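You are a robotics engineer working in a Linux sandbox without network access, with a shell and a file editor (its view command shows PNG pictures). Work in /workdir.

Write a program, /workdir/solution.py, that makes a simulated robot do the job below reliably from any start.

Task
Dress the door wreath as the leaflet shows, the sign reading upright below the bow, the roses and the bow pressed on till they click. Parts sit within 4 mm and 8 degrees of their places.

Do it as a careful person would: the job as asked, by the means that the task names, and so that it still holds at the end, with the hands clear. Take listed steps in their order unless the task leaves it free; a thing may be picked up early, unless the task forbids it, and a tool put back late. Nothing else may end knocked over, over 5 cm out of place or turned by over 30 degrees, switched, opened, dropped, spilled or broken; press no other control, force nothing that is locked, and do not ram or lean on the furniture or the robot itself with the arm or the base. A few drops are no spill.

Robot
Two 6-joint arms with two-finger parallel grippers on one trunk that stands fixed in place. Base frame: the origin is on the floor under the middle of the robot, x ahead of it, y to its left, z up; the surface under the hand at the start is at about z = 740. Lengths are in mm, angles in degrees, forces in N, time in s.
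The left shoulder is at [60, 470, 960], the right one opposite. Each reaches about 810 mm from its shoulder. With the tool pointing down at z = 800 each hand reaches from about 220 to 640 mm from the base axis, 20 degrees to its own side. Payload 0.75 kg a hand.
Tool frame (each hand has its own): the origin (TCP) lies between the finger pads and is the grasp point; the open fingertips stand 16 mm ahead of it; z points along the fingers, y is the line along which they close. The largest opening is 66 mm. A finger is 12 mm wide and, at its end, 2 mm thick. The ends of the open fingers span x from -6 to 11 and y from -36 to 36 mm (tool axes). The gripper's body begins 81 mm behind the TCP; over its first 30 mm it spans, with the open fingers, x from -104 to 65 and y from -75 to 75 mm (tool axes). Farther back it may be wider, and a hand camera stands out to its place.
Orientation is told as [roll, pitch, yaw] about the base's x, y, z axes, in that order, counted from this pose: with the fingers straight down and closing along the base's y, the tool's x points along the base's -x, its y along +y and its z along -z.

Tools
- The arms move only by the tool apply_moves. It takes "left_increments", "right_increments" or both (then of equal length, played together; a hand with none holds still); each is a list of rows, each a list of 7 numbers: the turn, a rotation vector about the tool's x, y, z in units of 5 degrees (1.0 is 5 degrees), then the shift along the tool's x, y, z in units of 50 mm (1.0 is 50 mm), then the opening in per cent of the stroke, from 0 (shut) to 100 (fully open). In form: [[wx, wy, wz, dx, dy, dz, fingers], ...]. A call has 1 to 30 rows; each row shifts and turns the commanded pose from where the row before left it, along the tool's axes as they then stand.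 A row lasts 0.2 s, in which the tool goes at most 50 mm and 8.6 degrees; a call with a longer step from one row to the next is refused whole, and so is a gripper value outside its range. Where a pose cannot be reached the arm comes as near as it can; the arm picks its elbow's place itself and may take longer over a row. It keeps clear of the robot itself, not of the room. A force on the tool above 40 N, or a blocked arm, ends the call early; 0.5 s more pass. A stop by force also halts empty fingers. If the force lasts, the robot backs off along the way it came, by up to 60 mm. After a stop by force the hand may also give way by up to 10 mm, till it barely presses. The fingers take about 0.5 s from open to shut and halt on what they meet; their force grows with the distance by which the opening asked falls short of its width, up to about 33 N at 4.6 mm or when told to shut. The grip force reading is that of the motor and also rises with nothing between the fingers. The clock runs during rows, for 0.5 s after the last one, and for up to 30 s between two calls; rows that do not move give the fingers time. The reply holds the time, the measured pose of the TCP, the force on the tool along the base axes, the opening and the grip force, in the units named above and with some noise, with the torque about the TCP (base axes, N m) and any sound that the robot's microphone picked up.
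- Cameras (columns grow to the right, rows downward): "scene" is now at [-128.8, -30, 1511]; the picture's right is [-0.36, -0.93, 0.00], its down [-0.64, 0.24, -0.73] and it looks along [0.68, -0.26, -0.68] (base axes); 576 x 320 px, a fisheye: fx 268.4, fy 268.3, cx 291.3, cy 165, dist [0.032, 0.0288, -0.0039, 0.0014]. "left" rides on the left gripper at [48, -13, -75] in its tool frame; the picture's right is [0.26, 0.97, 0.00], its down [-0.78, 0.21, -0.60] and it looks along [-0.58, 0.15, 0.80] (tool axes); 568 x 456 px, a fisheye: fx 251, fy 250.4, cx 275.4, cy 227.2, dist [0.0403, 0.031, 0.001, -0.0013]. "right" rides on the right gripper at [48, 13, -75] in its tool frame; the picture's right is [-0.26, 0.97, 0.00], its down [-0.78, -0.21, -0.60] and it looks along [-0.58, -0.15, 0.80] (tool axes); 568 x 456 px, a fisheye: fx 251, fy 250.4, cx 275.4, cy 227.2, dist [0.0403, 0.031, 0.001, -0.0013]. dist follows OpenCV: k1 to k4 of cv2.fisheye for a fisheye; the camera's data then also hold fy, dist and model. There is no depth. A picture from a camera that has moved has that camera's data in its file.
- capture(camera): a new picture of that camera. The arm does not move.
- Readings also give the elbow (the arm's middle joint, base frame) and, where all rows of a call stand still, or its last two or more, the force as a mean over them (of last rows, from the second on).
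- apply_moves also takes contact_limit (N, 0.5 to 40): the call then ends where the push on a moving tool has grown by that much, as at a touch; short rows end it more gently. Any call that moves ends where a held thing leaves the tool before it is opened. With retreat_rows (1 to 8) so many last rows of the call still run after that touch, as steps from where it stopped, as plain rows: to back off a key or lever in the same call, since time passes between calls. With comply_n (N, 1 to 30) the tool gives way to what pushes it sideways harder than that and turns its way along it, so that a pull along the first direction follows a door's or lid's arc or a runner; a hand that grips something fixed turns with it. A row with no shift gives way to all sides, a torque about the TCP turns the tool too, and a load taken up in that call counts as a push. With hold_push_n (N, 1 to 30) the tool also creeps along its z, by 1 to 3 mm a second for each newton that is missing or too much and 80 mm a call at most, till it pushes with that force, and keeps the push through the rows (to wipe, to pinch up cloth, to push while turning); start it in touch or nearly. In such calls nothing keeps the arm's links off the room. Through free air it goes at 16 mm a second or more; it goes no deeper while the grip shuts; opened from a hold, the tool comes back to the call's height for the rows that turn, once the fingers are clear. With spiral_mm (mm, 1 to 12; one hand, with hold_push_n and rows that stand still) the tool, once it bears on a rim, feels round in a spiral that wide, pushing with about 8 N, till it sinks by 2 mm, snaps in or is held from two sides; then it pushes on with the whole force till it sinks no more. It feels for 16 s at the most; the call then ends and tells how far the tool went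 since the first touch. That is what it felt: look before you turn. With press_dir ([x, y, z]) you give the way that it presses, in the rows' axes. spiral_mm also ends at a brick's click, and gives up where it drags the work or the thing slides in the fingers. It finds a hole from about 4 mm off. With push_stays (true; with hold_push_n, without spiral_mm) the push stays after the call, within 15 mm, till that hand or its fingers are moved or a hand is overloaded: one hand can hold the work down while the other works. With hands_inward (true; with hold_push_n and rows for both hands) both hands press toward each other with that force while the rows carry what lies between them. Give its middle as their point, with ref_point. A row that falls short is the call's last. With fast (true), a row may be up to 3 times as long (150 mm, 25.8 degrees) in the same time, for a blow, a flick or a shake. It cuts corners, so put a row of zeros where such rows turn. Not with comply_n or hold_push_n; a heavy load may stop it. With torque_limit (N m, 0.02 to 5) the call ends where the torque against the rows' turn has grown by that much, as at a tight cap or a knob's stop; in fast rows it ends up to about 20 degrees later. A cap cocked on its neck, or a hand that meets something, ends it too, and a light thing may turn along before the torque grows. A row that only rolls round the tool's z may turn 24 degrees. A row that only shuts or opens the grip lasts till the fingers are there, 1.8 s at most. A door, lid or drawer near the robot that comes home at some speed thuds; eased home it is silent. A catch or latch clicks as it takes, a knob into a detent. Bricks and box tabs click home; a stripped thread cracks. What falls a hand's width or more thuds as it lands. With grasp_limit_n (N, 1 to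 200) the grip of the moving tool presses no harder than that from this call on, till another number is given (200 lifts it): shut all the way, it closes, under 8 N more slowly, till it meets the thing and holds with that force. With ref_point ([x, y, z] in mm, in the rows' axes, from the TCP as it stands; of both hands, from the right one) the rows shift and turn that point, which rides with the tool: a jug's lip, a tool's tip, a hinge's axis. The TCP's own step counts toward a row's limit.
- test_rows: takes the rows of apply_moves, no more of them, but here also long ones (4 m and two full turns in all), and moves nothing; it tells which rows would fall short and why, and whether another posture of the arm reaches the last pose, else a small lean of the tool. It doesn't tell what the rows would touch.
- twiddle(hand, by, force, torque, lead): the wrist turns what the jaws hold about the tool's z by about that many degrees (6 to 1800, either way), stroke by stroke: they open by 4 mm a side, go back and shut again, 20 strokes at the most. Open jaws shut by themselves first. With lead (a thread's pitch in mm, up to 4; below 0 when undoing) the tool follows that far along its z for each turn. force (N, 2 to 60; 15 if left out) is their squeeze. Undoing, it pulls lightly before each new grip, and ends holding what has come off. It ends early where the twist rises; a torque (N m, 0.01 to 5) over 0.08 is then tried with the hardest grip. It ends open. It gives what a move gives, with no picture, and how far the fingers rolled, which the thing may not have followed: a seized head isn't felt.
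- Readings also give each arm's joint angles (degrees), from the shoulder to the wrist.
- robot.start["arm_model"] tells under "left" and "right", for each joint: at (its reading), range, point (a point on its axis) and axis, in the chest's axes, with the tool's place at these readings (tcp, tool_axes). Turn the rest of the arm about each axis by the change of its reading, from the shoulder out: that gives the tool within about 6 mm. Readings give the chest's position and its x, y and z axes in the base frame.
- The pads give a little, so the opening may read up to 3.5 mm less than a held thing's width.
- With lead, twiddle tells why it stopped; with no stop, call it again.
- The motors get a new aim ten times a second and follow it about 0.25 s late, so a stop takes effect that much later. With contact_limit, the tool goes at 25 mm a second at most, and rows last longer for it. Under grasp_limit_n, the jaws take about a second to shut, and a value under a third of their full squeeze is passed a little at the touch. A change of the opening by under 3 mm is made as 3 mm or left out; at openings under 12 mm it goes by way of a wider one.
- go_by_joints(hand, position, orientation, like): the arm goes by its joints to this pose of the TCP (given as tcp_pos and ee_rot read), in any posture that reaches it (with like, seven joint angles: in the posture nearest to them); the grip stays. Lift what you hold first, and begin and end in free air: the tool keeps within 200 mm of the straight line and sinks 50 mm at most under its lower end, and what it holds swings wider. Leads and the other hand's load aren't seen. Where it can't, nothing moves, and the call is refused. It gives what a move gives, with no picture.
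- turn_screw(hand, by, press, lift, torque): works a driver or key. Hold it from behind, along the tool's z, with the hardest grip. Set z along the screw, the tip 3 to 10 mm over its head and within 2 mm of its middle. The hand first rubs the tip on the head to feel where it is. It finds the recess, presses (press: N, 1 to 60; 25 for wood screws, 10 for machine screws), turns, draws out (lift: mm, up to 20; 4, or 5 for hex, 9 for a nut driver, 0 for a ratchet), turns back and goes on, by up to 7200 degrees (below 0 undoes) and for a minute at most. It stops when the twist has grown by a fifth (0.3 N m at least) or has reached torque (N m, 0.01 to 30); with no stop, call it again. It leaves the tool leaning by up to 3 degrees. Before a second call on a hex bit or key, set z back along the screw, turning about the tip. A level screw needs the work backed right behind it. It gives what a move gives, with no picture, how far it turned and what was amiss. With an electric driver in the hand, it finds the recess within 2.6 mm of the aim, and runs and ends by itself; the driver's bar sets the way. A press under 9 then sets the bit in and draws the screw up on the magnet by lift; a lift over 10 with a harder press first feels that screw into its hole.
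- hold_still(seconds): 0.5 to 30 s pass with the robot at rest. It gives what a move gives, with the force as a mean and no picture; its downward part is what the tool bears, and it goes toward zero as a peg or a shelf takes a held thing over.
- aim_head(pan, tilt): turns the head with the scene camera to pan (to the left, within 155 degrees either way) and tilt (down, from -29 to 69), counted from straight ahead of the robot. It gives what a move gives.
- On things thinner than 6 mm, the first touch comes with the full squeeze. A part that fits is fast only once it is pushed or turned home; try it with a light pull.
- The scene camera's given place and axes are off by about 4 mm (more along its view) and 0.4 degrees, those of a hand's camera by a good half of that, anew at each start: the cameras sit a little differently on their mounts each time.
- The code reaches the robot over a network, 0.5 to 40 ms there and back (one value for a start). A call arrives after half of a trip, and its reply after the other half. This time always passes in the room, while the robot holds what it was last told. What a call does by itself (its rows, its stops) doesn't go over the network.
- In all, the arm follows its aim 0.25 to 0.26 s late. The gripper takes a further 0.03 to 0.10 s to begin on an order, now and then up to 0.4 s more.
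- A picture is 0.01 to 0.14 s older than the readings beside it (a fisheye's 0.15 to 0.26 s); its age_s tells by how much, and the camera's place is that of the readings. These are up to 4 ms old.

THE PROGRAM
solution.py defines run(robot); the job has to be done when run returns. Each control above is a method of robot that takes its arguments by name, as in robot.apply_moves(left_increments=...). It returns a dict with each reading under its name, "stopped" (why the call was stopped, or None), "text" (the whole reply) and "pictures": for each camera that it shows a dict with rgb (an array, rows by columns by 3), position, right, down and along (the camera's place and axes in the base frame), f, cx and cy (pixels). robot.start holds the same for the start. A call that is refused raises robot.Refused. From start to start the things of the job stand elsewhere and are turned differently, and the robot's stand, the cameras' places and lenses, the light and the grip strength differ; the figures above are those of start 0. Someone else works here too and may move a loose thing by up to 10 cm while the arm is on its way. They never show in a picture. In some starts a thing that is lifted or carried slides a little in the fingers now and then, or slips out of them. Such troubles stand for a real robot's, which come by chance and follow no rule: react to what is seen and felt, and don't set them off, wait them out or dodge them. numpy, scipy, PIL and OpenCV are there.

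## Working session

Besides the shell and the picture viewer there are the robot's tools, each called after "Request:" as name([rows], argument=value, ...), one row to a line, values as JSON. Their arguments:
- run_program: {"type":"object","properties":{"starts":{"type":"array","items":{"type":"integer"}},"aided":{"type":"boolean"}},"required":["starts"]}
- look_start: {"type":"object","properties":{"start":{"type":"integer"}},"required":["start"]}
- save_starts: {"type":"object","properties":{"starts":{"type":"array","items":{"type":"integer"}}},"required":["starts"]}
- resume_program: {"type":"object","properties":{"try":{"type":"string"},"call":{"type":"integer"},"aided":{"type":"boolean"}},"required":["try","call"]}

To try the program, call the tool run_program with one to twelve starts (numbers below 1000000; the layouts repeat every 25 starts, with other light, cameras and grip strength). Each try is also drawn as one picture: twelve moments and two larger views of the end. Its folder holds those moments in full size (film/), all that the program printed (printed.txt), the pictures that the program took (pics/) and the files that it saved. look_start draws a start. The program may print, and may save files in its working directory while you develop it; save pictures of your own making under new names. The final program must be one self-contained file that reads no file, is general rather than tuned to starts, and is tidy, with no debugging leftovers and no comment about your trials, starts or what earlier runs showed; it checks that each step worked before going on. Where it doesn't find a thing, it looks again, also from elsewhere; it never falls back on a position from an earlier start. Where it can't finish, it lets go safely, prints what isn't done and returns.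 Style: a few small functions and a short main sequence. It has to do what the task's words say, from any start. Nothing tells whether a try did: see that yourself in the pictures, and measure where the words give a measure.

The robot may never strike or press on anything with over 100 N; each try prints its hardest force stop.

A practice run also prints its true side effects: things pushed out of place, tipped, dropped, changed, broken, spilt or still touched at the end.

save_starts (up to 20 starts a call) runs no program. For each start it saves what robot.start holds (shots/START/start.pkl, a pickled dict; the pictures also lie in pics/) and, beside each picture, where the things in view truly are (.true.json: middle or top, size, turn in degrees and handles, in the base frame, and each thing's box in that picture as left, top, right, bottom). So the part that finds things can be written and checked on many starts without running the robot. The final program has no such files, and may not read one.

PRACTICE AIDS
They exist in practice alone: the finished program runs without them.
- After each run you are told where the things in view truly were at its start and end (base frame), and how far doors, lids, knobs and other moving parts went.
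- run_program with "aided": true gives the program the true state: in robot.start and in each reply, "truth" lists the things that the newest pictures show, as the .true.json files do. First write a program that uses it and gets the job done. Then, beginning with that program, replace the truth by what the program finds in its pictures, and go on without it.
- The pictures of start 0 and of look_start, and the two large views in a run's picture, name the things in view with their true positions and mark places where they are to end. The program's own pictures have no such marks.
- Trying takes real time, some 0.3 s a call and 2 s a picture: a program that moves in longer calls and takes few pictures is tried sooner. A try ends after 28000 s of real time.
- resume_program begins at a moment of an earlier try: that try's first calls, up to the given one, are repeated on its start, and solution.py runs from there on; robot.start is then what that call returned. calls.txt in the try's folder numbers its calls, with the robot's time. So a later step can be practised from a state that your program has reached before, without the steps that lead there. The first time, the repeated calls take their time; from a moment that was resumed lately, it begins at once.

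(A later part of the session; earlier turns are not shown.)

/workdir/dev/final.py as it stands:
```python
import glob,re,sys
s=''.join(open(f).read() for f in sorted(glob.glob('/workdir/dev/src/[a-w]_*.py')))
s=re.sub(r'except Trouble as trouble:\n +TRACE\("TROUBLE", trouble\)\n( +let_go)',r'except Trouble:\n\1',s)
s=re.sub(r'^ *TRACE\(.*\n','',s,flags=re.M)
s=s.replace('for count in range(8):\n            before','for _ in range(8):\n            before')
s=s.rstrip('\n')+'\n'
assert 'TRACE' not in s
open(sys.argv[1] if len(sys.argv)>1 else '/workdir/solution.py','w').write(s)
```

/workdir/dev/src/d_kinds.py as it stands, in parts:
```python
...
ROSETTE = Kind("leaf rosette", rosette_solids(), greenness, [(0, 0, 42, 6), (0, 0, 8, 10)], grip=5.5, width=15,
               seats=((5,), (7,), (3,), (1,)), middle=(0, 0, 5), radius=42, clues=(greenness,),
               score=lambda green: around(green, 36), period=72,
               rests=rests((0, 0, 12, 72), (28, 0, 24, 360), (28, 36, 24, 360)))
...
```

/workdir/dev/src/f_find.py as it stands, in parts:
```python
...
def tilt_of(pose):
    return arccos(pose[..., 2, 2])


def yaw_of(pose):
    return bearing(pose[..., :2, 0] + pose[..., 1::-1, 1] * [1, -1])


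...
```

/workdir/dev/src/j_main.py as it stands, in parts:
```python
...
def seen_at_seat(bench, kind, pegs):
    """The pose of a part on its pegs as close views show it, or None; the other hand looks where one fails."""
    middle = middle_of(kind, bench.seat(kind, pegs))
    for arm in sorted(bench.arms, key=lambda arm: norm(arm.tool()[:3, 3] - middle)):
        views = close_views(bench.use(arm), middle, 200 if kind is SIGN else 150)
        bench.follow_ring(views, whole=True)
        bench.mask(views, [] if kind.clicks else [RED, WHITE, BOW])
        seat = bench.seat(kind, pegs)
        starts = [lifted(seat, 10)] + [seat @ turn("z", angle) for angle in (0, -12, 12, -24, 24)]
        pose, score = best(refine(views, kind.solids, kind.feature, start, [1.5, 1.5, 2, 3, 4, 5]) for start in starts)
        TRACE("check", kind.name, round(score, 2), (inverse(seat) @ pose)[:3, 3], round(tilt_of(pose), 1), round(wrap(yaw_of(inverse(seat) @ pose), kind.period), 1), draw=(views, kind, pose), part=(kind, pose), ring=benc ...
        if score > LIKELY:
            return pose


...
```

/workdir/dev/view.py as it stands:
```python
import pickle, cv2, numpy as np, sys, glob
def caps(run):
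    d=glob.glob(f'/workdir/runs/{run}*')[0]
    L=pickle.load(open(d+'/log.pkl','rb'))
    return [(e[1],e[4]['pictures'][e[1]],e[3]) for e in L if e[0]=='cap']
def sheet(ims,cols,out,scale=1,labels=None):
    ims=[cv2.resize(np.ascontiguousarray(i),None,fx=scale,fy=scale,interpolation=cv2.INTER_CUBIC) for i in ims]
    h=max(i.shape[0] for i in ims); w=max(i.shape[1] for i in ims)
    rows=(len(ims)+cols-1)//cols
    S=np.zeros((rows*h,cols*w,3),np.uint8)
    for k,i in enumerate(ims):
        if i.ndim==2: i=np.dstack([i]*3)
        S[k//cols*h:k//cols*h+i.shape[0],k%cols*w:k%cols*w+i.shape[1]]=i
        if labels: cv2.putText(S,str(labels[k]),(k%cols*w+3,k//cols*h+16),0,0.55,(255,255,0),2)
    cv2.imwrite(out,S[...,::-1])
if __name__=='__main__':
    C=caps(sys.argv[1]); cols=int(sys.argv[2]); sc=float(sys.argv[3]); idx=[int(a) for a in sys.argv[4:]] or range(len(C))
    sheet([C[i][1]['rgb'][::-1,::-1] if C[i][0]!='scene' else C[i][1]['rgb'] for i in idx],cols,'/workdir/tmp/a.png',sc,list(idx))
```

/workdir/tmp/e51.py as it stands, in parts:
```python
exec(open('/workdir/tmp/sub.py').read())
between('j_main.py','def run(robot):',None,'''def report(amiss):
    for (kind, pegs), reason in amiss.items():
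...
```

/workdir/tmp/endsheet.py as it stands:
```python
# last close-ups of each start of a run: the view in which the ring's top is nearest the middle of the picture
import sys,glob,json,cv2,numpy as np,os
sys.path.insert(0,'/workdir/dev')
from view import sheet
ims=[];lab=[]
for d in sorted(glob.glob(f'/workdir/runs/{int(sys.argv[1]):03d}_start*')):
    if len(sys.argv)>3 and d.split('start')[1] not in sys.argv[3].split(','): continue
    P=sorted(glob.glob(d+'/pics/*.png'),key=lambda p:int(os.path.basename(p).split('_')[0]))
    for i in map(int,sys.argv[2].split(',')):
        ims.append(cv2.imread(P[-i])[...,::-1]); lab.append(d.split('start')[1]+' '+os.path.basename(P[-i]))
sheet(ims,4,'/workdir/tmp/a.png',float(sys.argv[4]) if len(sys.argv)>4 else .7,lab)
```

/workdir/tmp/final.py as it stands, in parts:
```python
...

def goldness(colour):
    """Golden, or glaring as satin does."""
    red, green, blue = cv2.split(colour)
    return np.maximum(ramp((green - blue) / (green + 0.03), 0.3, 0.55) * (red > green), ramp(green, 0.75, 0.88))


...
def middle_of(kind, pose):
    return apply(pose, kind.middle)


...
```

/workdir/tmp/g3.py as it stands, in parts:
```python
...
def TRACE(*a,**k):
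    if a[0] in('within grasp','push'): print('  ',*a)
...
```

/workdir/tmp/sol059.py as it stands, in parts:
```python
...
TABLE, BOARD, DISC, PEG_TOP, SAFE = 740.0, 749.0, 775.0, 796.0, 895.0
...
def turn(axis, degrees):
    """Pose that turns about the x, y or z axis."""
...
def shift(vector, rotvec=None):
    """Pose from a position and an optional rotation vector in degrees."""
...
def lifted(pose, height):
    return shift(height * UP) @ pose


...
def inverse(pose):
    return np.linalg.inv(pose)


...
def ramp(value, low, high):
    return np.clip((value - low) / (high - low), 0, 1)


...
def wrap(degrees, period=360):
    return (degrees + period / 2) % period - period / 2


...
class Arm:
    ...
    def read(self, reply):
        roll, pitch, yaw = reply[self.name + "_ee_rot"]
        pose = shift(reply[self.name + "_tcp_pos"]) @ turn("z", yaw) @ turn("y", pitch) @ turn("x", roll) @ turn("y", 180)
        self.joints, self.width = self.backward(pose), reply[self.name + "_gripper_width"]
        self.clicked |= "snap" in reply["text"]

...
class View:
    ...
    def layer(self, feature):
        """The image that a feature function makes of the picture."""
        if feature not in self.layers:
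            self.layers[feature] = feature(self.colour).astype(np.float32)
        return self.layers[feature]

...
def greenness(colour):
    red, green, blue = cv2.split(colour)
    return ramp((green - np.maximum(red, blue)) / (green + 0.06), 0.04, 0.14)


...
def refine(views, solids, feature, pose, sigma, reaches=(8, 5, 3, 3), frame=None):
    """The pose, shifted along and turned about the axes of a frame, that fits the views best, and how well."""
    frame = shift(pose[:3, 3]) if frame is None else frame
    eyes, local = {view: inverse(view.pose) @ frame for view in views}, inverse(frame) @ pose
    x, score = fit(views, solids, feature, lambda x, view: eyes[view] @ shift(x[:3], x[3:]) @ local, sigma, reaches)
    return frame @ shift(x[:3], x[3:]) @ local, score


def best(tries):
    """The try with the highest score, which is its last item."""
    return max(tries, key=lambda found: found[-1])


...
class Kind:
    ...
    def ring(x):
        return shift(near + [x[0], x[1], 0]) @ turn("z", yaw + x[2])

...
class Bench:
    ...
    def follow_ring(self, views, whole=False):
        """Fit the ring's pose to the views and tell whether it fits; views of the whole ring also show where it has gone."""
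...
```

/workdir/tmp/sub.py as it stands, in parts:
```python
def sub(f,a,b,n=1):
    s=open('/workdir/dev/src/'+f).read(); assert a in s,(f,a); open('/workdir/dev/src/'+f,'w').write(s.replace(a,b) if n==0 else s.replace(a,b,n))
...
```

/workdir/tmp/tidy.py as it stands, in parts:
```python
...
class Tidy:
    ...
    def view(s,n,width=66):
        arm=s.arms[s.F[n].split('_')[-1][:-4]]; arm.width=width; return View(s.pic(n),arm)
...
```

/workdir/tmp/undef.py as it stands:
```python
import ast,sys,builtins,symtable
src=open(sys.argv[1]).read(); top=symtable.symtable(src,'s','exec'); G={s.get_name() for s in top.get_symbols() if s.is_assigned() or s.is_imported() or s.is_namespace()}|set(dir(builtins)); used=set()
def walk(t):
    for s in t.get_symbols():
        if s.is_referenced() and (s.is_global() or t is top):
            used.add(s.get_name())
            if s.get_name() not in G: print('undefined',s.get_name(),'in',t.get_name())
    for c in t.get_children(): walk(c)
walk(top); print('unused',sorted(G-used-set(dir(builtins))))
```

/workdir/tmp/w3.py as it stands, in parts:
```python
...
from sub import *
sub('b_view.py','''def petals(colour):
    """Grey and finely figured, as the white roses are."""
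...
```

View /workdir/tmp/a.png

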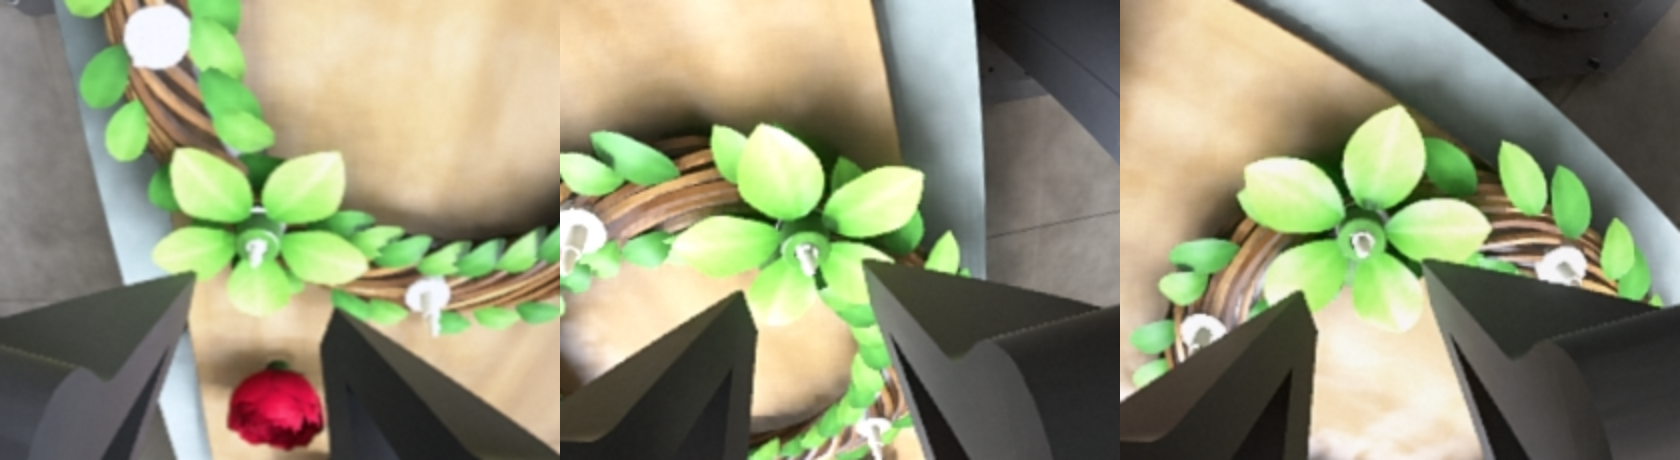

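Request:
save_starts(starts=[300])

```text
shots/300: start.pkl, pics/000_scene.true.json, pics/000_right.true.json, pics/000_left.true.json
```

```bash
cd /workdir && nproc; cat > tmp/r300.py <<'E'
exec(open('/workdir/tmp/tidy.py').read())
def mk(lo,hi,b0,b1):
    def f(colour):
        red, green, blue = cv2.split(colour)
        return np.maximum(greenness(colour), ramp(green,0.8,0.9)*ramp(green-red,lo,hi)*ramp(green-blue,b0,b1))
    return f
FE={'g':greenness,'a':mk(-0.04,0.0,0.03,0.08),'b':mk(-0.02,0.02,0.03,0.08),'c':mk(-0.06,-0.02,0.03,0.08),'d':mk(-0.03,0.0,0.06,0.14)}
t=Tidy(62,300,None); b=t.bench
b.ring=shift([428,-84,DISC])@turn('z',9)
print(b.follow_ring(t.views(185,192),whole=True), b.ring[:3,3], yaw_of(b.ring))
b.placed=[(ROSETTE,(5,))]
rows=[]
for a,c in ((268,278),(284,294),(328,338)):
    views=[t.view(n,30 if n<300 else 66) for n in sorted(t.F) if a<=n<=c]
    print(b.follow_ring(views,whole=True), b.ring[:3,3], yaw_of(b.ring))
    seat=b.seat(ROSETTE,(5,))
    starts=[lifted(seat,10)]+[seat@turn('z',x) for x in (0,-12,12,-24,24)]
    for k,f in FE.items():
        pose,score=best(refine(views,ROSETTE.solids,f,s,[1.5,1.5,2,3,4,5]) for s in starts)
        bare=b.seat(ROSETTE,(7,))
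        s2=max(refine(views,ROSETTE.solids,f,bare@turn('z',x),[1.5,1.5,2,3,4,5])[1] for x in (0,-24,24))
        print(a,k,round(score,2),(inverse(seat)@pose)[:3,3].round(1),round(tilt_of(pose),1),round(wrap(yaw_of(inverse(seat)@pose),72),1),'bare',round(s2,2))
    v=views[-1]; rows.append(np.hstack([v.colour[:300,100:460,::-1]]+[np.dstack([v.layer(f)[:300,100:460]]*3) for f in FE.values()]))
cv2.imwrite('tmp/a.png',cv2.resize((np.vstack(rows)*255).astype(np.uint8),None,fx=0.8,fy=0.8))
E
time python3 tmp/r300.py
```

```text
2
True [420.07 -63.67 775.1 ] 0.6156546184233702
True [419.27 -62.62 774.97] 0.307051685638057
268 g 0.3 [-0.1  0.9  1.4] 0.6 0.3 bare 0.24
268 a 0.4 [-0.1  0.1  0.5] 0.2 0.6 bare 0.24
268 b 0.39 [-0.1  0.2  0.7] 0.3 0.6 bare 0.24
268 c 0.4 [-0.   0.   0.5] 0.4 0.6 bare 0.24
268 d 0.39 [-0.1  0.2  0.7] 0.3 0.6 bare 0.24
True [420.11 -62.89 774.77] 0.46348078209430793
284 g 0.28 [-0.1 -0.  -0.3] 0.4 0.6 bare 0.22
284 a 0.43 [-0.1 -0.1 -0.3] 0.2 0.4 bare 0.22
284 b 0.41 [-0.1 -0.1 -0.3] 0.2 0.5 bare 0.22
284 c 0.43 [-0.1 -0.1 -0.3] 0.2 0.5 bare 0.22
284 d 0.41 [-0.1 -0.1 -0.3] 0.2 0.5 bare 0.22
True [420.11 -63.07 774.58] 0.3483554647417183
328 g 0.28 [-0.  -0.  -0.3] 0.0 0.8 bare 0.24
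328 a 0.41 [-0.1 -0.1 -0.1] 0.1 0.6 bare 0.25
328 b 0.4 [-0.1 -0.1 -0.1] 0.0 0.6 bare 0.24
328 c 0.41 [-0.1 -0.1 -0.1] 0.1 0.6 bare 0.25
328 d 0.39 [-0.1 -0.1 -0.2] 0.0 0.6 bare 0.25
real	0m15.145s
user	0m15.466s
sys	0m0.419s
```

View /workdir/tmp/a.png

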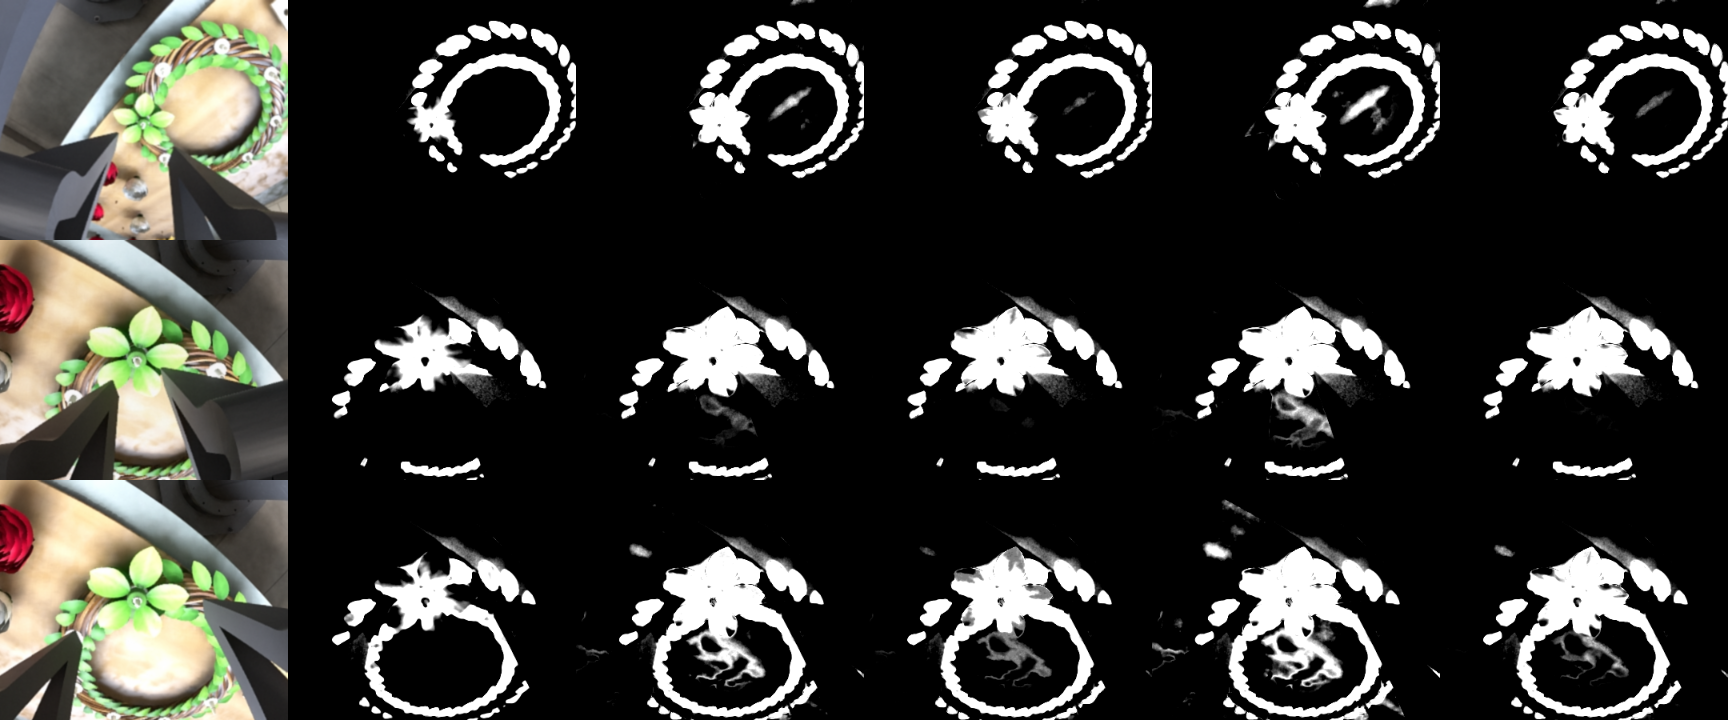

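```bash
cd /workdir && python3 - <<'E'
import sys; sys.path.insert(0,'tmp')
from sub import *
sub('b_view.py','''def goldness(colour):''','''def leafiness(colour):
    """Green, or pale yellow as a leaf is in glaring light."""
    red, green, blue = cv2.split(colour)
    return np.maximum(greenness(colour), ramp(green, 0.8, 0.9) * ramp(green - red, -0.03, 0) * ramp(green - blue, 0.06, 0.14))


def goldness(colour):''')
sub('j_main.py','''    middle = middle_of(kind, bench.seat(kind, pegs))
    for arm in sorted''','''    middle = middle_of(kind, bench.seat(kind, pegs))
    features = (greenness, leafiness) if kind is ROSETTE else (kind.feature,)
    for arm in sorted''')
sub('j_main.py','''best(refine(views, kind.solids, kind.feature, start, [1.5, 1.5, 2, 3, 4, 5]) for start in starts)''',
'''best(refine(views, kind.solids, feature, start, [1.5, 1.5, 2, 3, 4, 5]) for feature in features for start in starts)''')
E
python3 dev/final.py && python3 tmp/undef.py solution.py; awk 'length>140' solution.py; diff old/solution_062.py solution.py; cp solution.py old/solution_063.py
python3 - <<'E'
exec(open('/workdir/tmp/tidy.py').read())
import solution as S
t=Tidy(62,300,None); b=t.bench
b.ring=shift([420,-63,DISC]); b.placed=[(ROSETTE,(5,))]
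views=[t.view(n,30) for n in (284,289,294)]
g=seen_at_seat.__globals__; g['close_views']=lambda *a: views; b.use=lambda a:a
p=seen_at_seat(b,ROSETTE,(5,)); print(None if p is None else (inverse(b.seat(ROSETTE,(5,)))@p)[:3,3])
E
```

```text
unused ['run']
364a365,370
> def leafiness(colour):
>     """Green, or pale yellow as a leaf is in glaring light."""
>     red, green, blue = cv2.split(colour)
>     return np.maximum(greenness(colour), ramp(green, 0.8, 0.9) * ramp(green - red, -0.03, 0) * ramp(green - blue, 0.06, 0.14))
> 
> 
1666a1673
>     features = (greenness, leafiness) if kind is ROSETTE else (kind.feature,)
1673c1680
<         pose, score = best(refine(views, kind.solids, kind.feature, start, [1.5, 1.5, 2, 3, 4, 5]) for start in starts)
---
>         pose, score = best(refine(views, kind.solids, feature, start, [1.5, 1.5, 2, 3, 4, 5]) for feature in features for start in starts)
[-0.11 -0.04 -0.28]
```

Request:
run_program(starts=[300,321,340,347,349,325,326,327,334,336,342])

```text
start 300: the program ran to its end; ended at 2086 s after 1478 calls; force stops 0; side effects: none; picture: runs/064_start300/film.png
truly, at the start (base frame, mm): vine ring middle [490.0, -70.0, 772.0], turned -90.0 degrees; leaf rosette middle [638.0, 267.0, 754.0], turned 117.0 degrees; leaf rosette middle [617.0, 141.0, 754.0], turned -65.0 degrees; leaf rosette middle [496.0, 292.0, 754.0], turned 13.0 degrees; leaf rosette middle [504.0, 144.0, 754.0], turned -15.0 degrees; welcome sign middle [380.0, 195.0, 761.0], turned -90.0 degrees; hanging loop middle [612.0, -270.0, 754.0], turned -90.0 degrees; red rose head middle [365.0, -260.0, 771.0], turned -90.0 degrees; red rose head middle [412.0, -381.0, 771.0], turned 167.0 degrees; red rose head middle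 [587.0, -456.0, 771.0], turned -92.0 degrees; red rose head middle [511.0, -537.0, 762.0], turned -33.0 degrees; white rose head middle [526.0, -352.0, 769.0], turned -52.0 degrees; white rose head middle [437.0, -257.0, 769.0], turned -11.0 degrees; white rose head middle [399.0, -524.0, 760.0], turned 123.0 degrees; gold bow middle [665.0, -381.0, 763.0], turned 179.0 degrees; wreath board middle [495.0, -70.0, 749.0], turned -90.0 degrees
truly, at the end (base frame, mm): vine ring middle [417.0, -47.0, 772.0], turned -93.0 degrees; leaf rosette middle [494.0, 24.0, 780.0], turned 50.0 degrees; leaf rosette middle [484.0, -124.0, 780.0], turned -96.0 degrees; leaf rosette middle [354.0, 26.0, 780.0], turned -21.0 degrees; leaf rosette middle [343.0, -118.0, 780.0], turned -92.0 degrees; welcome sign middle [418.0, -46.0, 777.0], turned -93.0 degrees; hanging loop middle [549.0, -55.0, 779.0], turned -95.0 degrees; red rose head middle [491.0, 20.0, 808.0], turned 17.0 degrees; red rose head middle [350.0, 28.0, 808.0], turned -39.0 degrees; red rose head middle [484.0, -121.0, 808.0], turned -82.0 degrees; red rose head middle [343.0, -113.0, 808.0], turned 17.0 degrees; white rose head middle [317.0, -41.0, 807.0], turned 15.0 degrees; white rose head middle [422.0, 53.0, 807.0], turned 73.0 degrees; white rose head middle [412.0, -146.0, 807.0], turned 144.0 degrees; gold bow middle [505.0, -51.0, 800.0], turned -92.0 degrees; folded pink t-shirt middle [495.0, 475.0, 771.0], turned -89.0 degrees
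The wreath is dressed.

start 321: the program ran to its end; ended at 2200 s after 1597 calls; force stops 0; side effects: none; picture: runs/064_start321/film.png
truly, at the start (base frame, mm): vine ring middle [422.0, 10.0, 772.0], turned 179.0 degrees; leaf rosette middle [632.0, 397.0, 754.0], turned -112.0 degrees; leaf rosette middle [636.0, 225.0, 754.0], turned 160.0 degrees; leaf rosette middle [501.0, 398.0, 754.0], turned -154.0 degrees; leaf rosette middle [504.0, 244.0, 754.0], turned -15.0 degrees; welcome sign middle [380.0, 295.0, 761.0], turned -90.0 degrees; hanging loop middle [626.0, 100.0, 754.0], turned -36.0 degrees; red rose head middle [382.0, -167.0, 771.0], turned 0.0 degrees; red rose head middle [450.0, -245.0, 771.0], turned -90.0 degrees; red rose head middle [322.0, -422.0, 762.0], turned -6.0 degrees; red rose head middle [547.0, -198.0, 771.0], turned 108.0 degrees; white rose head middle [331.0, -255.0, 769.0], turned 62.0 degrees; white rose head middle [450.0, -160.0, 769.0], turned -90.0 degrees; white rose head middle [494.0, -424.0, 760.0], turned 127.0 degrees; gold bow middle [633.0, -316.0, 763.0], turned -54.0 degrees; wreath board middle [495.0, 30.0, 749.0], turned -90.0 degrees
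truly, at the end (base frame, mm): vine ring middle [424.0, -4.0, 772.0], turned -89.0 degrees; leaf rosette middle [490.0, 67.0, 780.0], turned -162.0 degrees; leaf rosette middle [352.0, -72.0, 780.0], turned 128.0 degrees; leaf rosette middle [349.0, 65.0, 780.0], turned -160.0 degrees; leaf rosette middle [498.0, -70.0, 780.0], turned 54.0 degrees; welcome sign middle [424.0, -3.0, 777.0], turned -89.0 degrees; hanging loop middle [557.0, -1.0, 779.0], turned -89.0 degrees; red rose head middle [494.0, 68.0, 808.0], turned 102.0 degrees; red rose head middle [352.0, 66.0, 808.0], turned -127.0 degrees; red rose head middle [354.0, -75.0, 808.0], turned 39.0 degrees; red rose head middle [496.0, -73.0, 808.0], turned 78.0 degrees; white rose head middle [324.0, -5.0, 807.0], turned 106.0 degrees; white rose head middle [423.0, 96.0, 807.0], turned -148.0 degrees; white rose head middle [426.0, -104.0, 807.0], turned 143.0 degrees; gold bow middle [512.0, -2.0, 800.0], turned -89.0 degrees; folded pink t-shirt middle [495.0, 576.0, 771.0], turned -89.0 degrees
The wreath is dressed.

start 340: the program ran to its end; ended at 2329 s after 1674 calls; force stops 0; side effects: none; picture: runs/064_start340/film.png
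truly, at the start (base frame, mm): vine ring middle [490.0, 80.0, 772.0], turned -90.0 degrees; leaf rosette middle [664.0, 445.0, 754.0], turned -23.0 degrees; leaf rosette middle [617.0, 291.0, 754.0], turned -65.0 degrees; leaf rosette middle [522.0, 437.0, 754.0], turned 82.0 degrees; leaf rosette middle [504.0, 294.0, 754.0], turned -15.0 degrees; welcome sign middle [380.0, 345.0, 761.0], turned -90.0 degrees; hanging loop middle [600.0, -115.0, 754.0], turned -118.0 degrees; red rose head middle [346.0, -96.0, 771.0], turned 113.0 degrees; red rose head middle [456.0, -187.0, 771.0], turned 121.0 degrees; red rose head middle [585.0, -381.0, 762.0], turned -70.0 degrees; red rose head middle [351.0, -178.0, 771.0], turned -11.0 degrees; white rose head middle [297.0, -256.0, 758.0], turned -135.0 degrees; white rose head middle [450.0, -110.0, 769.0], turned -90.0 degrees; white rose head middle [399.0, -374.0, 760.0], turned -3.0 degrees; gold bow middle [748.0, -226.0, 754.0], turned -145.0 degrees; wreath board middle [495.0, 80.0, 749.0], turned -90.0 degrees
truly, at the end (base frame, mm): vine ring middle [425.0, 21.0, 772.0], turned -90.0 degrees; leaf rosette middle [496.0, 88.0, 780.0], turned -88.0 degrees; leaf rosette middle [492.0, -51.0, 780.0], turned -162.0 degrees; leaf rosette middle [357.0, 95.0, 780.0], turned 54.0 degrees; leaf rosette middle [358.0, -51.0, 780.0], turned -15.0 degrees; welcome sign middle [425.0, 21.0, 777.0], turned -90.0 degrees; hanging loop middle [557.0, 21.0, 779.0], turned -88.0 degrees; red rose head middle [495.0, 91.0, 808.0], turned 136.0 degrees; red rose head middle [495.0, -50.0, 808.0], turned 70.0 degrees; red rose head middle [354.0, -50.0, 808.0], turned 2.0 degrees; red rose head middle [354.0, 91.0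, 808.0], turned -69.0 degrees; white rose head middle [425.0, -79.0, 807.0], turned 123.0 degrees; white rose head middle [425.0, 121.0, 807.0], turned -139.0 degrees; white rose head middle [325.0, 21.0, 807.0], turned -12.0 degrees; gold bow middle [512.0, 21.0, 800.0], turned -90.0 degrees; folded pink t-shirt middle [495.0, 625.0, 771.0], turned -89.0 degrees
The wreath is dressed.

start 347: the program ran to its end; ended at 3684 s after 2327 calls; force stops 0; side effects: none; picture: runs/064_start347/film.png
truly, at the start (base frame, mm): vine ring middle [490.0, 30.0, 772.0], turned -90.0 degrees; leaf rosette middle [724.0, 384.0, 745.0], turned -134.0 degrees; leaf rosette middle [646.0, 230.0, 754.0], turned 14.0 degrees; leaf rosette middle [481.0, 395.0, 754.0], turned -168.0 degrees; leaf rosette middle [528.0, 245.0, 754.0], turned -3.0 degrees; welcome sign middle [380.0, 295.0, 761.0], turned -90.0 degrees; hanging loop middle [597.0, -184.0, 754.0], turned 37.0 degrees; red rose head middle [365.0, -160.0, 771.0], turned -90.0 degrees; red rose head middle [445.0, -272.0, 771.0], turned 129.0 degrees; red rose head middle [313.0, -411.0, 762.0], turned 18.0 degrees; red rose head middle [570.0, -389.0, 760.0], turned -56.0 degrees; white rose head middle [297.0, -231.0, 758.0], turned 83.0 degrees; white rose head middle [502.0, -150.0, 769.0], turned -150.0 degrees; white rose head middle [449.0, -417.0, 760.0], turned -78.0 degrees; gold bow middle [685.0, -318.0, 764.0], turned -102.0 degrees; wreath board middle [495.0, 30.0, 749.0], turned -90.0 degrees
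truly, at the end (base frame, mm): vine ring middle [411.0, -24.0, 772.0], turned -86.0 degrees; leaf rosette middle [474.0, 55.0, 780.0], turned 132.0 degrees; leaf rosette middle [491.0, -90.0, 780.0], turned -14.0 degrees; leaf rosette middle [333.0, 45.0, 780.0], turned 129.0 degrees; leaf rosette middle [350.0, -100.0, 780.0], turned -14.0 degrees; welcome sign middle [411.0, -24.0, 777.0], turned -86.0 degrees; hanging loop middle [543.0, -14.0, 779.0], turned -84.0 degrees; red rose head middle [477.0, 51.0, 808.0], turned -8.0 degrees; red rose head middle [336.0, 41.0, 808.0], turned -110.0 degrees; red rose head middle [345.0, -100.0, 808.0], turned 61.0 degrees; red rose head middle [486.0, -90.0, 808.0], turned 42.0 degrees; white rose head middle [418.0, -124.0, 807.0], turned -168.0 degrees; white rose head middle [404.0, 76.0, 807.0], turned 173.0 degrees; white rose head middle [311.0, -31.0, 807.0], turned 90.0 degrees; gold bow middle [498.0, -18.0, 800.0], turned -86.0 degrees; folded pink t-shirt middle [495.0, 576.0, 771.0], turned -89.0 degrees
The wreath is dressed.

start 349: the program ran to its end; ended at 1882 s after 1346 calls; force stops 0; side effects: none; picture: runs/064_start349/film.png
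truly, at the start (base frame, mm): vine ring middle [490.0, 30.0, 772.0], turned -90.0 degrees; leaf rosette middle [676.0, 329.0, 754.0], turned 127.0 degrees; leaf rosette middle [612.0, 212.0, 754.0], turned -96.0 degrees; leaf rosette middle [503.0, 363.0, 754.0], turned -40.0 degrees; leaf rosette middle [504.0, 244.0, 754.0], turned -15.0 degrees; welcome sign middle [380.0, 295.0, 761.0], turned -90.0 degrees; hanging loop middle [612.0, -170.0, 754.0], turned -90.0 degrees; red rose head middle [365.0, -160.0, 771.0], turned -90.0 degrees; red rose head middle [417.0, -263.0, 771.0], turned -90.0 degrees; red rose head middle [315.0, -434.0, 762.0], turned -137.0 degrees; red rose head middle [443.0, -423.0, 762.0], turned -76.0 degrees; white rose head middle [320.0, -91.0, 769.0], turned 168.0 degrees; white rose head middle [511.0, -170.0, 769.0], turned 151.0 degrees; white rose head middle [490.0, -325.0, 769.0], turned 161.0 degrees; gold bow middle [641.0, -376.0, 764.0], turned 173.0 degrees; wreath board middle [495.0, 30.0, 749.0], turned -90.0 degrees
truly, at the end (base frame, mm): vine ring middle [418.0, 23.0, 772.0], turned -89.0 degrees; leaf rosette middle [490.0, 100.0, 780.0], turned 56.0 degrees; leaf rosette middle [487.0, -47.0, 780.0], turned -162.0 degrees; leaf rosette middle [347.0, 88.0, 780.0], turned -87.0 degrees; leaf rosette middle [353.0, -50.0, 780.0], turned -18.0 degrees; welcome sign middle [419.0, 24.0, 777.0], turned -89.0 degrees; red rose head middle [487.0, 96.0, 808.0], turned -15.0 degrees; red rose head middle [346.0, 92.0, 808.0], turned 81.0 degrees; red rose head middle [349.0, -49.0, 808.0], turned -99.0 degrees; red rose head middle [491.0, -46.0, 808.0], turned 57.0 degrees; white rose head middle [416.0,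 123.0, 807.0], turned -75.0 degrees; white rose head middle [318.0, 21.0, 807.0], turned -132.0 degrees; white rose head middle [421.0, -77.0, 807.0], turned 157.0 degrees; gold bow middle [506.0, 27.0, 800.0], turned -94.0 degrees; folded pink t-shirt middle [495.0, 576.0, 771.0], turned -89.0 degrees; folded pink t-shirt middle [505.0, 580.0, 750.0], turned -91.0 degrees
The wreath is dressed.

start 325: the program ran to its end; ended at 1942 s after 1404 calls; force stops 0; side effects: none; picture: runs/064_start325/film.png
truly, at the start (base frame, mm): vine ring middle [490.0, -70.0, 772.0], turned -90.0 degrees; leaf rosette middle [638.0, 267.0, 754.0], turned 117.0 degrees; leaf rosette middle [617.0, 141.0, 754.0], turned -65.0 degrees; leaf rosette middle [496.0, 292.0, 754.0], turned 13.0 degrees; leaf rosette middle [504.0, 144.0, 754.0], turned -15.0 degrees; welcome sign middle [380.0, 195.0, 761.0], turned -90.0 degrees; hanging loop middle [612.0, -270.0, 754.0], turned -90.0 degrees; red rose head middle [365.0, -260.0, 771.0], turned -90.0 degrees; red rose head middle [412.0, -381.0, 771.0], turned 167.0 degrees; red rose head middle [587.0, -456.0, 771.0], turned -92.0 degrees; red rose head middle [511.0, -537.0, 762.0], turned -33.0 degrees; white rose head middle [526.0, -352.0, 769.0], turned -52.0 degrees; white rose head middle [437.0, -257.0, 769.0], turned -11.0 degrees; white rose head middle [399.0, -524.0, 760.0], turned 123.0 degrees; gold bow middle [665.0, -381.0, 763.0], turned 179.0 degrees; wreath board middle [495.0, -70.0, 749.0], turned -90.0 degrees
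truly, at the end (base frame, mm): vine ring middle [420.0, -50.0, 772.0], turned -91.0 degrees; leaf rosette middle [495.0, 22.0, 780.0], turned 53.0 degrees; leaf rosette middle [490.0, -126.0, 780.0], turned -91.0 degrees; leaf rosette middle [355.0, 21.0, 780.0], turned -19.0 degrees; leaf rosette middle [349.0, -124.0, 780.0], turned -91.0 degrees; welcome sign middle [420.0, -49.0, 777.0], turned -91.0 degrees; hanging loop middle [553.0, -54.0, 779.0], turned -93.0 degrees; red rose head middle [492.0, 19.0, 808.0], turned 14.0 degrees; red rose head middle [351.0, 22.0, 808.0], turned -42.0 degrees; red rose head middle [490.0, -122.0, 808.0], turned -33.0 degrees; red rose head middle [349.0, -120.0, 808.0], turned 23.0 degrees; white rose head middle [321.0, -48.0, 807.0], turned 13.0 degrees; white rose head middle [422.0, 50.0, 807.0], turned 67.0 degrees; white rose head middle [419.0, -150.0, 807.0], turned 147.0 degrees; gold bow middle [508.0, -52.0, 800.0], turned -91.0 degrees; folded pink t-shirt middle [495.0, 475.0, 771.0], turned -89.0 degrees
The wreath is dressed.

start 326: the program ran to its end; ended at 2517 s after 1791 calls; force stops 0; side effects: none; picture: runs/064_start326/film.png
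truly, at the start (base frame, mm): vine ring middle [562.0, 23.0, 772.0], turned 4.0 degrees; leaf rosette middle [688.0, 371.0, 754.0], turned -157.0 degrees; leaf rosette middle [656.0, 239.0, 754.0], turned -65.0 degrees; leaf rosette middle [542.0, 359.0, 754.0], turned -40.0 degrees; leaf rosette middle [543.0, 241.0, 754.0], turned -15.0 degrees; welcome sign middle [419.0, 292.0, 761.0], turned -90.0 degrees; hanging loop middle [652.0, -173.0, 754.0], turned -90.0 degrees; red rose head middle [373.0, -3.0, 771.0], turned 155.0 degrees; red rose head middle [490.0, -248.0, 771.0], turned -90.0 degrees; red rose head middle [439.0, -428.0, 762.0], turned 168.0 degrees; red rose head middle [567.0, -266.0, 771.0], turned 92.0 degrees; white rose head middle [370.0, -236.0, 769.0], turned 0.0 degrees; white rose head middle [553.0, -152.0, 769.0], turned -96.0 degrees; white rose head middle [487.0, -333.0, 769.0], turned -90.0 degrees; gold bow middle [674.0, -387.0, 758.0], turned 64.0 degrees; wreath board middle [534.0, 27.0, 749.0], turned -90.0 degrees
truly, at the end (base frame, mm): vine ring middle [414.0, -26.0, 772.0], turned -96.0 degrees; leaf rosette middle [487.0, 36.0, 780.0], turned -171.0 degrees; leaf rosette middle [472.0, -105.0, 780.0], turned -168.0 degrees; leaf rosette middle [350.0, 47.0, 780.0], turned -96.0 degrees; leaf rosette middle [336.0, -94.0, 780.0], turned -94.0 degrees; welcome sign middle [414.0, -26.0, 777.0], turned -96.0 degrees; hanging loop middle [545.0, -42.0, 779.0], turned -99.0 degrees; red rose head middle [491.0, 37.0, 808.0], turned 136.0 degrees; red rose head middle [351.0, 51.0, 808.0], turned -8.0 degrees; red rose head middle [336.0, -89.0, 808.0], turned -150.0 degrees; red rose head middle [477.0, -104.0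, 808.0], turned 78.0 degrees; white rose head middle [314.0, -16.0, 807.0], turned 62.0 degrees; white rose head middle [424.0, 73.0, 807.0], turned -154.0 degrees; white rose head middle [403.0, -126.0, 807.0], turned -99.0 degrees; gold bow middle [501.0, -36.0, 800.0], turned -96.0 degrees; folded pink t-shirt middle [545.0, 576.0, 771.0], turned -89.0 degrees
The wreath is dressed.

start 327: the program ran to its end; ended at 2154 s after 1570 calls; force stops 0; side effects: none; picture: runs/064_start327/film.png
truly, at the start (base frame, mm): vine ring middle [490.0, -70.0, 772.0], turned -90.0 degrees; leaf rosette middle [632.0, 299.0, 754.0], turned 100.0 degrees; leaf rosette middle [617.0, 141.0, 754.0], turned -65.0 degrees; leaf rosette middle [502.0, 277.0, 754.0], turned -80.0 degrees; leaf rosette middle [504.0, 144.0, 754.0], turned -15.0 degrees; welcome sign middle [380.0, 195.0, 761.0], turned -90.0 degrees; hanging loop middle [612.0, -270.0, 754.0], turned -90.0 degrees; red rose head middle [365.0, -260.0, 771.0], turned -90.0 degrees; red rose head middle [450.0, -345.0, 771.0], turned -90.0 degrees; red rose head middle [322.0, -420.0, 771.0], turned -157.0 degrees; red rose head middle [566.0, -490.0, 759.0], turned 4.0 degrees; white rose head middle [534.0, -396.0, 769.0], turned 34.0 degrees; white rose head middle [463.0, -243.0, 769.0], turned -37.0 degrees; white rose head middle [393.0, -518.0, 760.0], turned -7.0 degrees; gold bow middle [724.0, -299.0, 754.0], turned 73.0 degrees; wreath board middle [495.0, -70.0, 749.0], turned -90.0 degrees
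truly, at the end (base frame, mm): vine ring middle [430.0, -50.0, 772.0], turned -92.0 degrees; leaf rosette middle [506.0, 22.0, 780.0], turned 55.0 degrees; leaf rosette middle [498.0, -127.0, 780.0], turned -93.0 degrees; leaf rosette middle [362.0, 19.0, 780.0], turned -92.0 degrees; leaf rosette middle [356.0, -121.0, 780.0], turned -92.0 degrees; welcome sign middle [431.0, -50.0, 777.0], turned -92.0 degrees; hanging loop middle [562.0, -57.0, 779.0], turned -96.0 degrees; red rose head middle [504.0, 18.0, 808.0], turned -165.0 degrees; red rose head middle [362.0, 24.0, 808.0], turned 28.0 degrees; red rose head middle [498.0, -123.0, 808.0], turned 110.0 degrees; red rose head middle [357.0, -118.0, 808.0], turned -140.0 degrees; white rose head middle [330.0, -46.0, 807.0], turned 72.0 degrees; white rose head middle [434.0, 50.0, 807.0], turned -103.0 degrees; white rose head middle [426.0, -150.0, 807.0], turned 12.0 degrees; gold bow middle [518.0, -53.0, 800.0], turned -92.0 degrees; folded pink t-shirt middle [495.0, 475.0, 771.0], turned -89.0 degrees
The wreath is dressed.

start 334: the program ran to its end; ended at 1959 s after 1450 calls; force stops 0; side effects: none; picture: runs/064_start334/film.png
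truly, at the start (base frame, mm): vine ring middle [490.0, -20.0, 772.0], turned -90.0 degrees; leaf rosette middle [730.0, 349.0, 745.0], turned 101.0 degrees; leaf rosette middle [617.0, 191.0, 754.0], turned -65.0 degrees; leaf rosette middle [485.0, 319.0, 754.0], turned -79.0 degrees; leaf rosette middle [504.0, 194.0, 754.0], turned -15.0 degrees; welcome sign middle [380.0, 245.0, 761.0], turned -90.0 degrees; hanging loop middle [612.0, -220.0, 754.0], turned -90.0 degrees; red rose head middle [365.0, -210.0, 771.0], turned -90.0 degrees; red rose head middle [408.0, -306.0, 771.0], turned -15.0 degrees; red rose head middle [365.0, -380.0, 771.0], turned -90.0 degrees; red rose head middle [531.0, -295.0, 771.0], turned -55.0 degrees; white rose head middle [537.0, -392.0, 769.0], turned -41.0 degrees; white rose head middle [436.0, -224.0, 769.0], turned 175.0 degrees; white rose head middle [438.0, -470.0, 760.0], turned 87.0 degrees; gold bow middle [708.0, -326.0, 754.0], turned -148.0 degrees; wreath board middle [495.0, -20.0, 749.0], turned -90.0 degrees
truly, at the end (base frame, mm): vine ring middle [412.0, -20.0, 772.0], turned -89.0 degrees; leaf rosette middle [479.0, 56.0, 780.0], turned 127.0 degrees; leaf rosette middle [337.0, 48.0, 780.0], turned -160.0 degrees; leaf rosette middle [481.0, -90.0, 780.0], turned -161.0 degrees; leaf rosette middle [344.0, -96.0, 780.0], turned -88.0 degrees; welcome sign middle [412.0, -19.0, 777.0], turned -89.0 degrees; hanging loop middle [545.0, -17.0, 779.0], turned -89.0 degrees; red rose head middle [481.0, 53.0, 808.0], turned 172.0 degrees; red rose head middle [340.0, 49.0, 808.0], turned 77.0 degrees; red rose head middle [343.0, -92.0, 808.0], turned -57.0 degrees; red rose head middle [485.0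, -89.0, 808.0], turned -68.0 degrees; white rose head middle [312.0, -22.0, 807.0], turned 73.0 degrees; white rose head middle [410.0, 80.0, 807.0], turned 123.0 degrees; white rose head middle [415.0, -120.0, 807.0], turned 94.0 degrees; gold bow middle [500.0, -18.0, 800.0], turned -89.0 degrees; folded pink t-shirt middle [495.0, 525.0, 771.0], turned -89.0 degrees
The wreath is dressed.

start 336: the program ran to its end; ended at 2008 s after 1471 calls; force stops 0; side effects: none; picture: runs/064_start336/film.png
truly, at the start (base frame, mm): vine ring middle [448.0, -31.0, 772.0], turned -89.0 degrees; leaf rosette middle [630.0, 233.0, 754.0], turned -149.0 degrees; leaf rosette middle [644.0, 74.0, 754.0], turned 40.0 degrees; leaf rosette middle [481.0, 344.0, 754.0], turned 70.0 degrees; leaf rosette middle [504.0, 194.0, 754.0], turned -15.0 degrees; welcome sign middle [380.0, 245.0, 761.0], turned -90.0 degrees; hanging loop middle [612.0, -220.0, 754.0], turned -90.0 degrees; red rose head middle [386.0, -208.0, 771.0], turned -177.0 degrees; red rose head middle [410.0, -471.0, 762.0], turned 15.0 degrees; red rose head middle [295.0, -411.0, 759.0], turned 160.0 degrees; red rose head middle [573.0, -490.0, 762.0], turned -12.0 degrees; white rose head middle [456.0, -284.0, 769.0], turned -130.0 degrees; white rose head middle [473.0, -209.0, 769.0], turned 93.0 degrees; white rose head middle [471.0, -372.0, 769.0], turned -90.0 degrees; gold bow middle [764.0, -366.0, 754.0], turned 23.0 degrees; wreath board middle [495.0, -20.0, 749.0], turned -90.0 degrees
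truly, at the end (base frame, mm): vine ring middle [425.0, -11.0, 772.0], turned -88.0 degrees; leaf rosette middle [490.0, 61.0, 780.0], turned -158.0 degrees; leaf rosette middle [502.0, -75.0, 780.0], turned 57.0 degrees; leaf rosette middle [354.0, 60.0, 780.0], turned 58.0 degrees; leaf rosette middle [361.0, -86.0, 780.0], turned -17.0 degrees; welcome sign middle [426.0, -11.0, 777.0], turned -87.0 degrees; hanging loop middle [558.0, -6.0, 779.0], turned -89.0 degrees; red rose head middle [493.0, 63.0, 808.0], turned 89.0 degrees; red rose head middle [499.0, -79.0, 808.0], turned 144.0 degrees; red rose head middle [352.0, 57.0, 808.0], turned 77.0 degrees; red rose head middle [358.0, -85.0, 808.0], turned 62.0 degrees; white rose head middle [326.0, -15.0, 807.0], turned -56.0 degrees; white rose head middle [421.0, 89.0, 807.0], turned 174.0 degrees; white rose head middle [430.0, -111.0, 807.0], turned -95.0 degrees; gold bow middle [513.0, -7.0, 800.0], turned -89.0 degrees; folded pink t-shirt middle [495.0, 525.0, 771.0], turned -89.0 degrees
The wreath is dressed.

start 342: the program ran to its end; ended at 1985 s after 1406 calls; force stops 0; side effects: none; picture: runs/064_start342/film.png
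truly, at the start (base frame, mm): vine ring middle [440.0, 80.0, 772.0], turned -90.0 degrees; leaf rosette middle [695.0, 443.0, 745.0], turned -138.0 degrees; leaf rosette middle [567.0, 291.0, 754.0], turned -65.0 degrees; leaf rosette middle [477.0, 455.0, 754.0], turned 3.0 degrees; leaf rosette middle [416.0, 296.0, 754.0], turned -88.0 degrees; welcome sign middle [330.0, 345.0, 761.0], turned -90.0 degrees; hanging loop middle [612.0, -64.0, 754.0], turned -163.0 degrees; red rose head middle [342.0, -136.0, 771.0], turned 84.0 degrees; red rose head middle [388.0, -278.0, 771.0], turned 3.0 degrees; red rose head middle [285.0, -220.0, 771.0], turned 23.0 degrees; red rose head middle [492.0, -348.0, 762.0], turned 147.0 degrees; white rose head middle [555.0, -235.0, 769.0], turned 56.0 degrees; white rose head middle [435.0, -97.0, 769.0], turned -25.0 degrees; white rose head middle [400.0, -369.0, 760.0], turned -85.0 degrees; gold bow middle [697.0, -237.0, 754.0], turned -67.0 degrees; wreath board middle [445.0, 80.0, 749.0], turned -90.0 degrees
truly, at the end (base frame, mm): vine ring middle [368.0, 48.0, 772.0], turned -95.0 degrees; leaf rosette middle [444.0, 108.0, 780.0], turned -97.0 degrees; leaf rosette middle [428.0, -29.0, 780.0], turned -169.0 degrees; leaf rosette middle [308.0, 124.0, 780.0], turned -20.0 degrees; leaf rosette middle [291.0, -19.0, 780.0], turned -98.0 degrees; welcome sign middle [368.0, 49.0, 777.0], turned -95.0 degrees; hanging loop middle [500.0, 36.0, 779.0], turned -95.0 degrees; red rose head middle [445.0, 112.0, 808.0], turned 58.0 degrees; red rose head middle [432.0, -28.0, 808.0], turned 95.0 degrees; red rose head middle [304.0, 125.0, 808.0], turned -52.0 degrees; red rose head middle [291.0, -16.0,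 808.0], turned 132.0 degrees; white rose head middle [268.0, 57.0, 807.0], turned 130.0 degrees; white rose head middle [377.0, 148.0, 807.0], turned -67.0 degrees; white rose head middle [359.0, -51.0, 807.0], turned -93.0 degrees; gold bow middle [455.0, 40.0, 800.0], turned -95.0 degrees; folded pink t-shirt middle [445.0, 625.0, 771.0], turned -89.0 degrees
The wreath is dressed.
```

```bash
cd /workdir && cmp solution.py old/solution_063.py && echo same; grep -c "TRACE\|open(" solution.py; timeout 60 python3 tmp/endsheet.py 64 13,14,15,16 349,347 0.6; ls -la tmp/a.png
```

```text
same
0
-rw-r--r-- 1 agent agent 1158156 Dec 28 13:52 tmp/a.png
```

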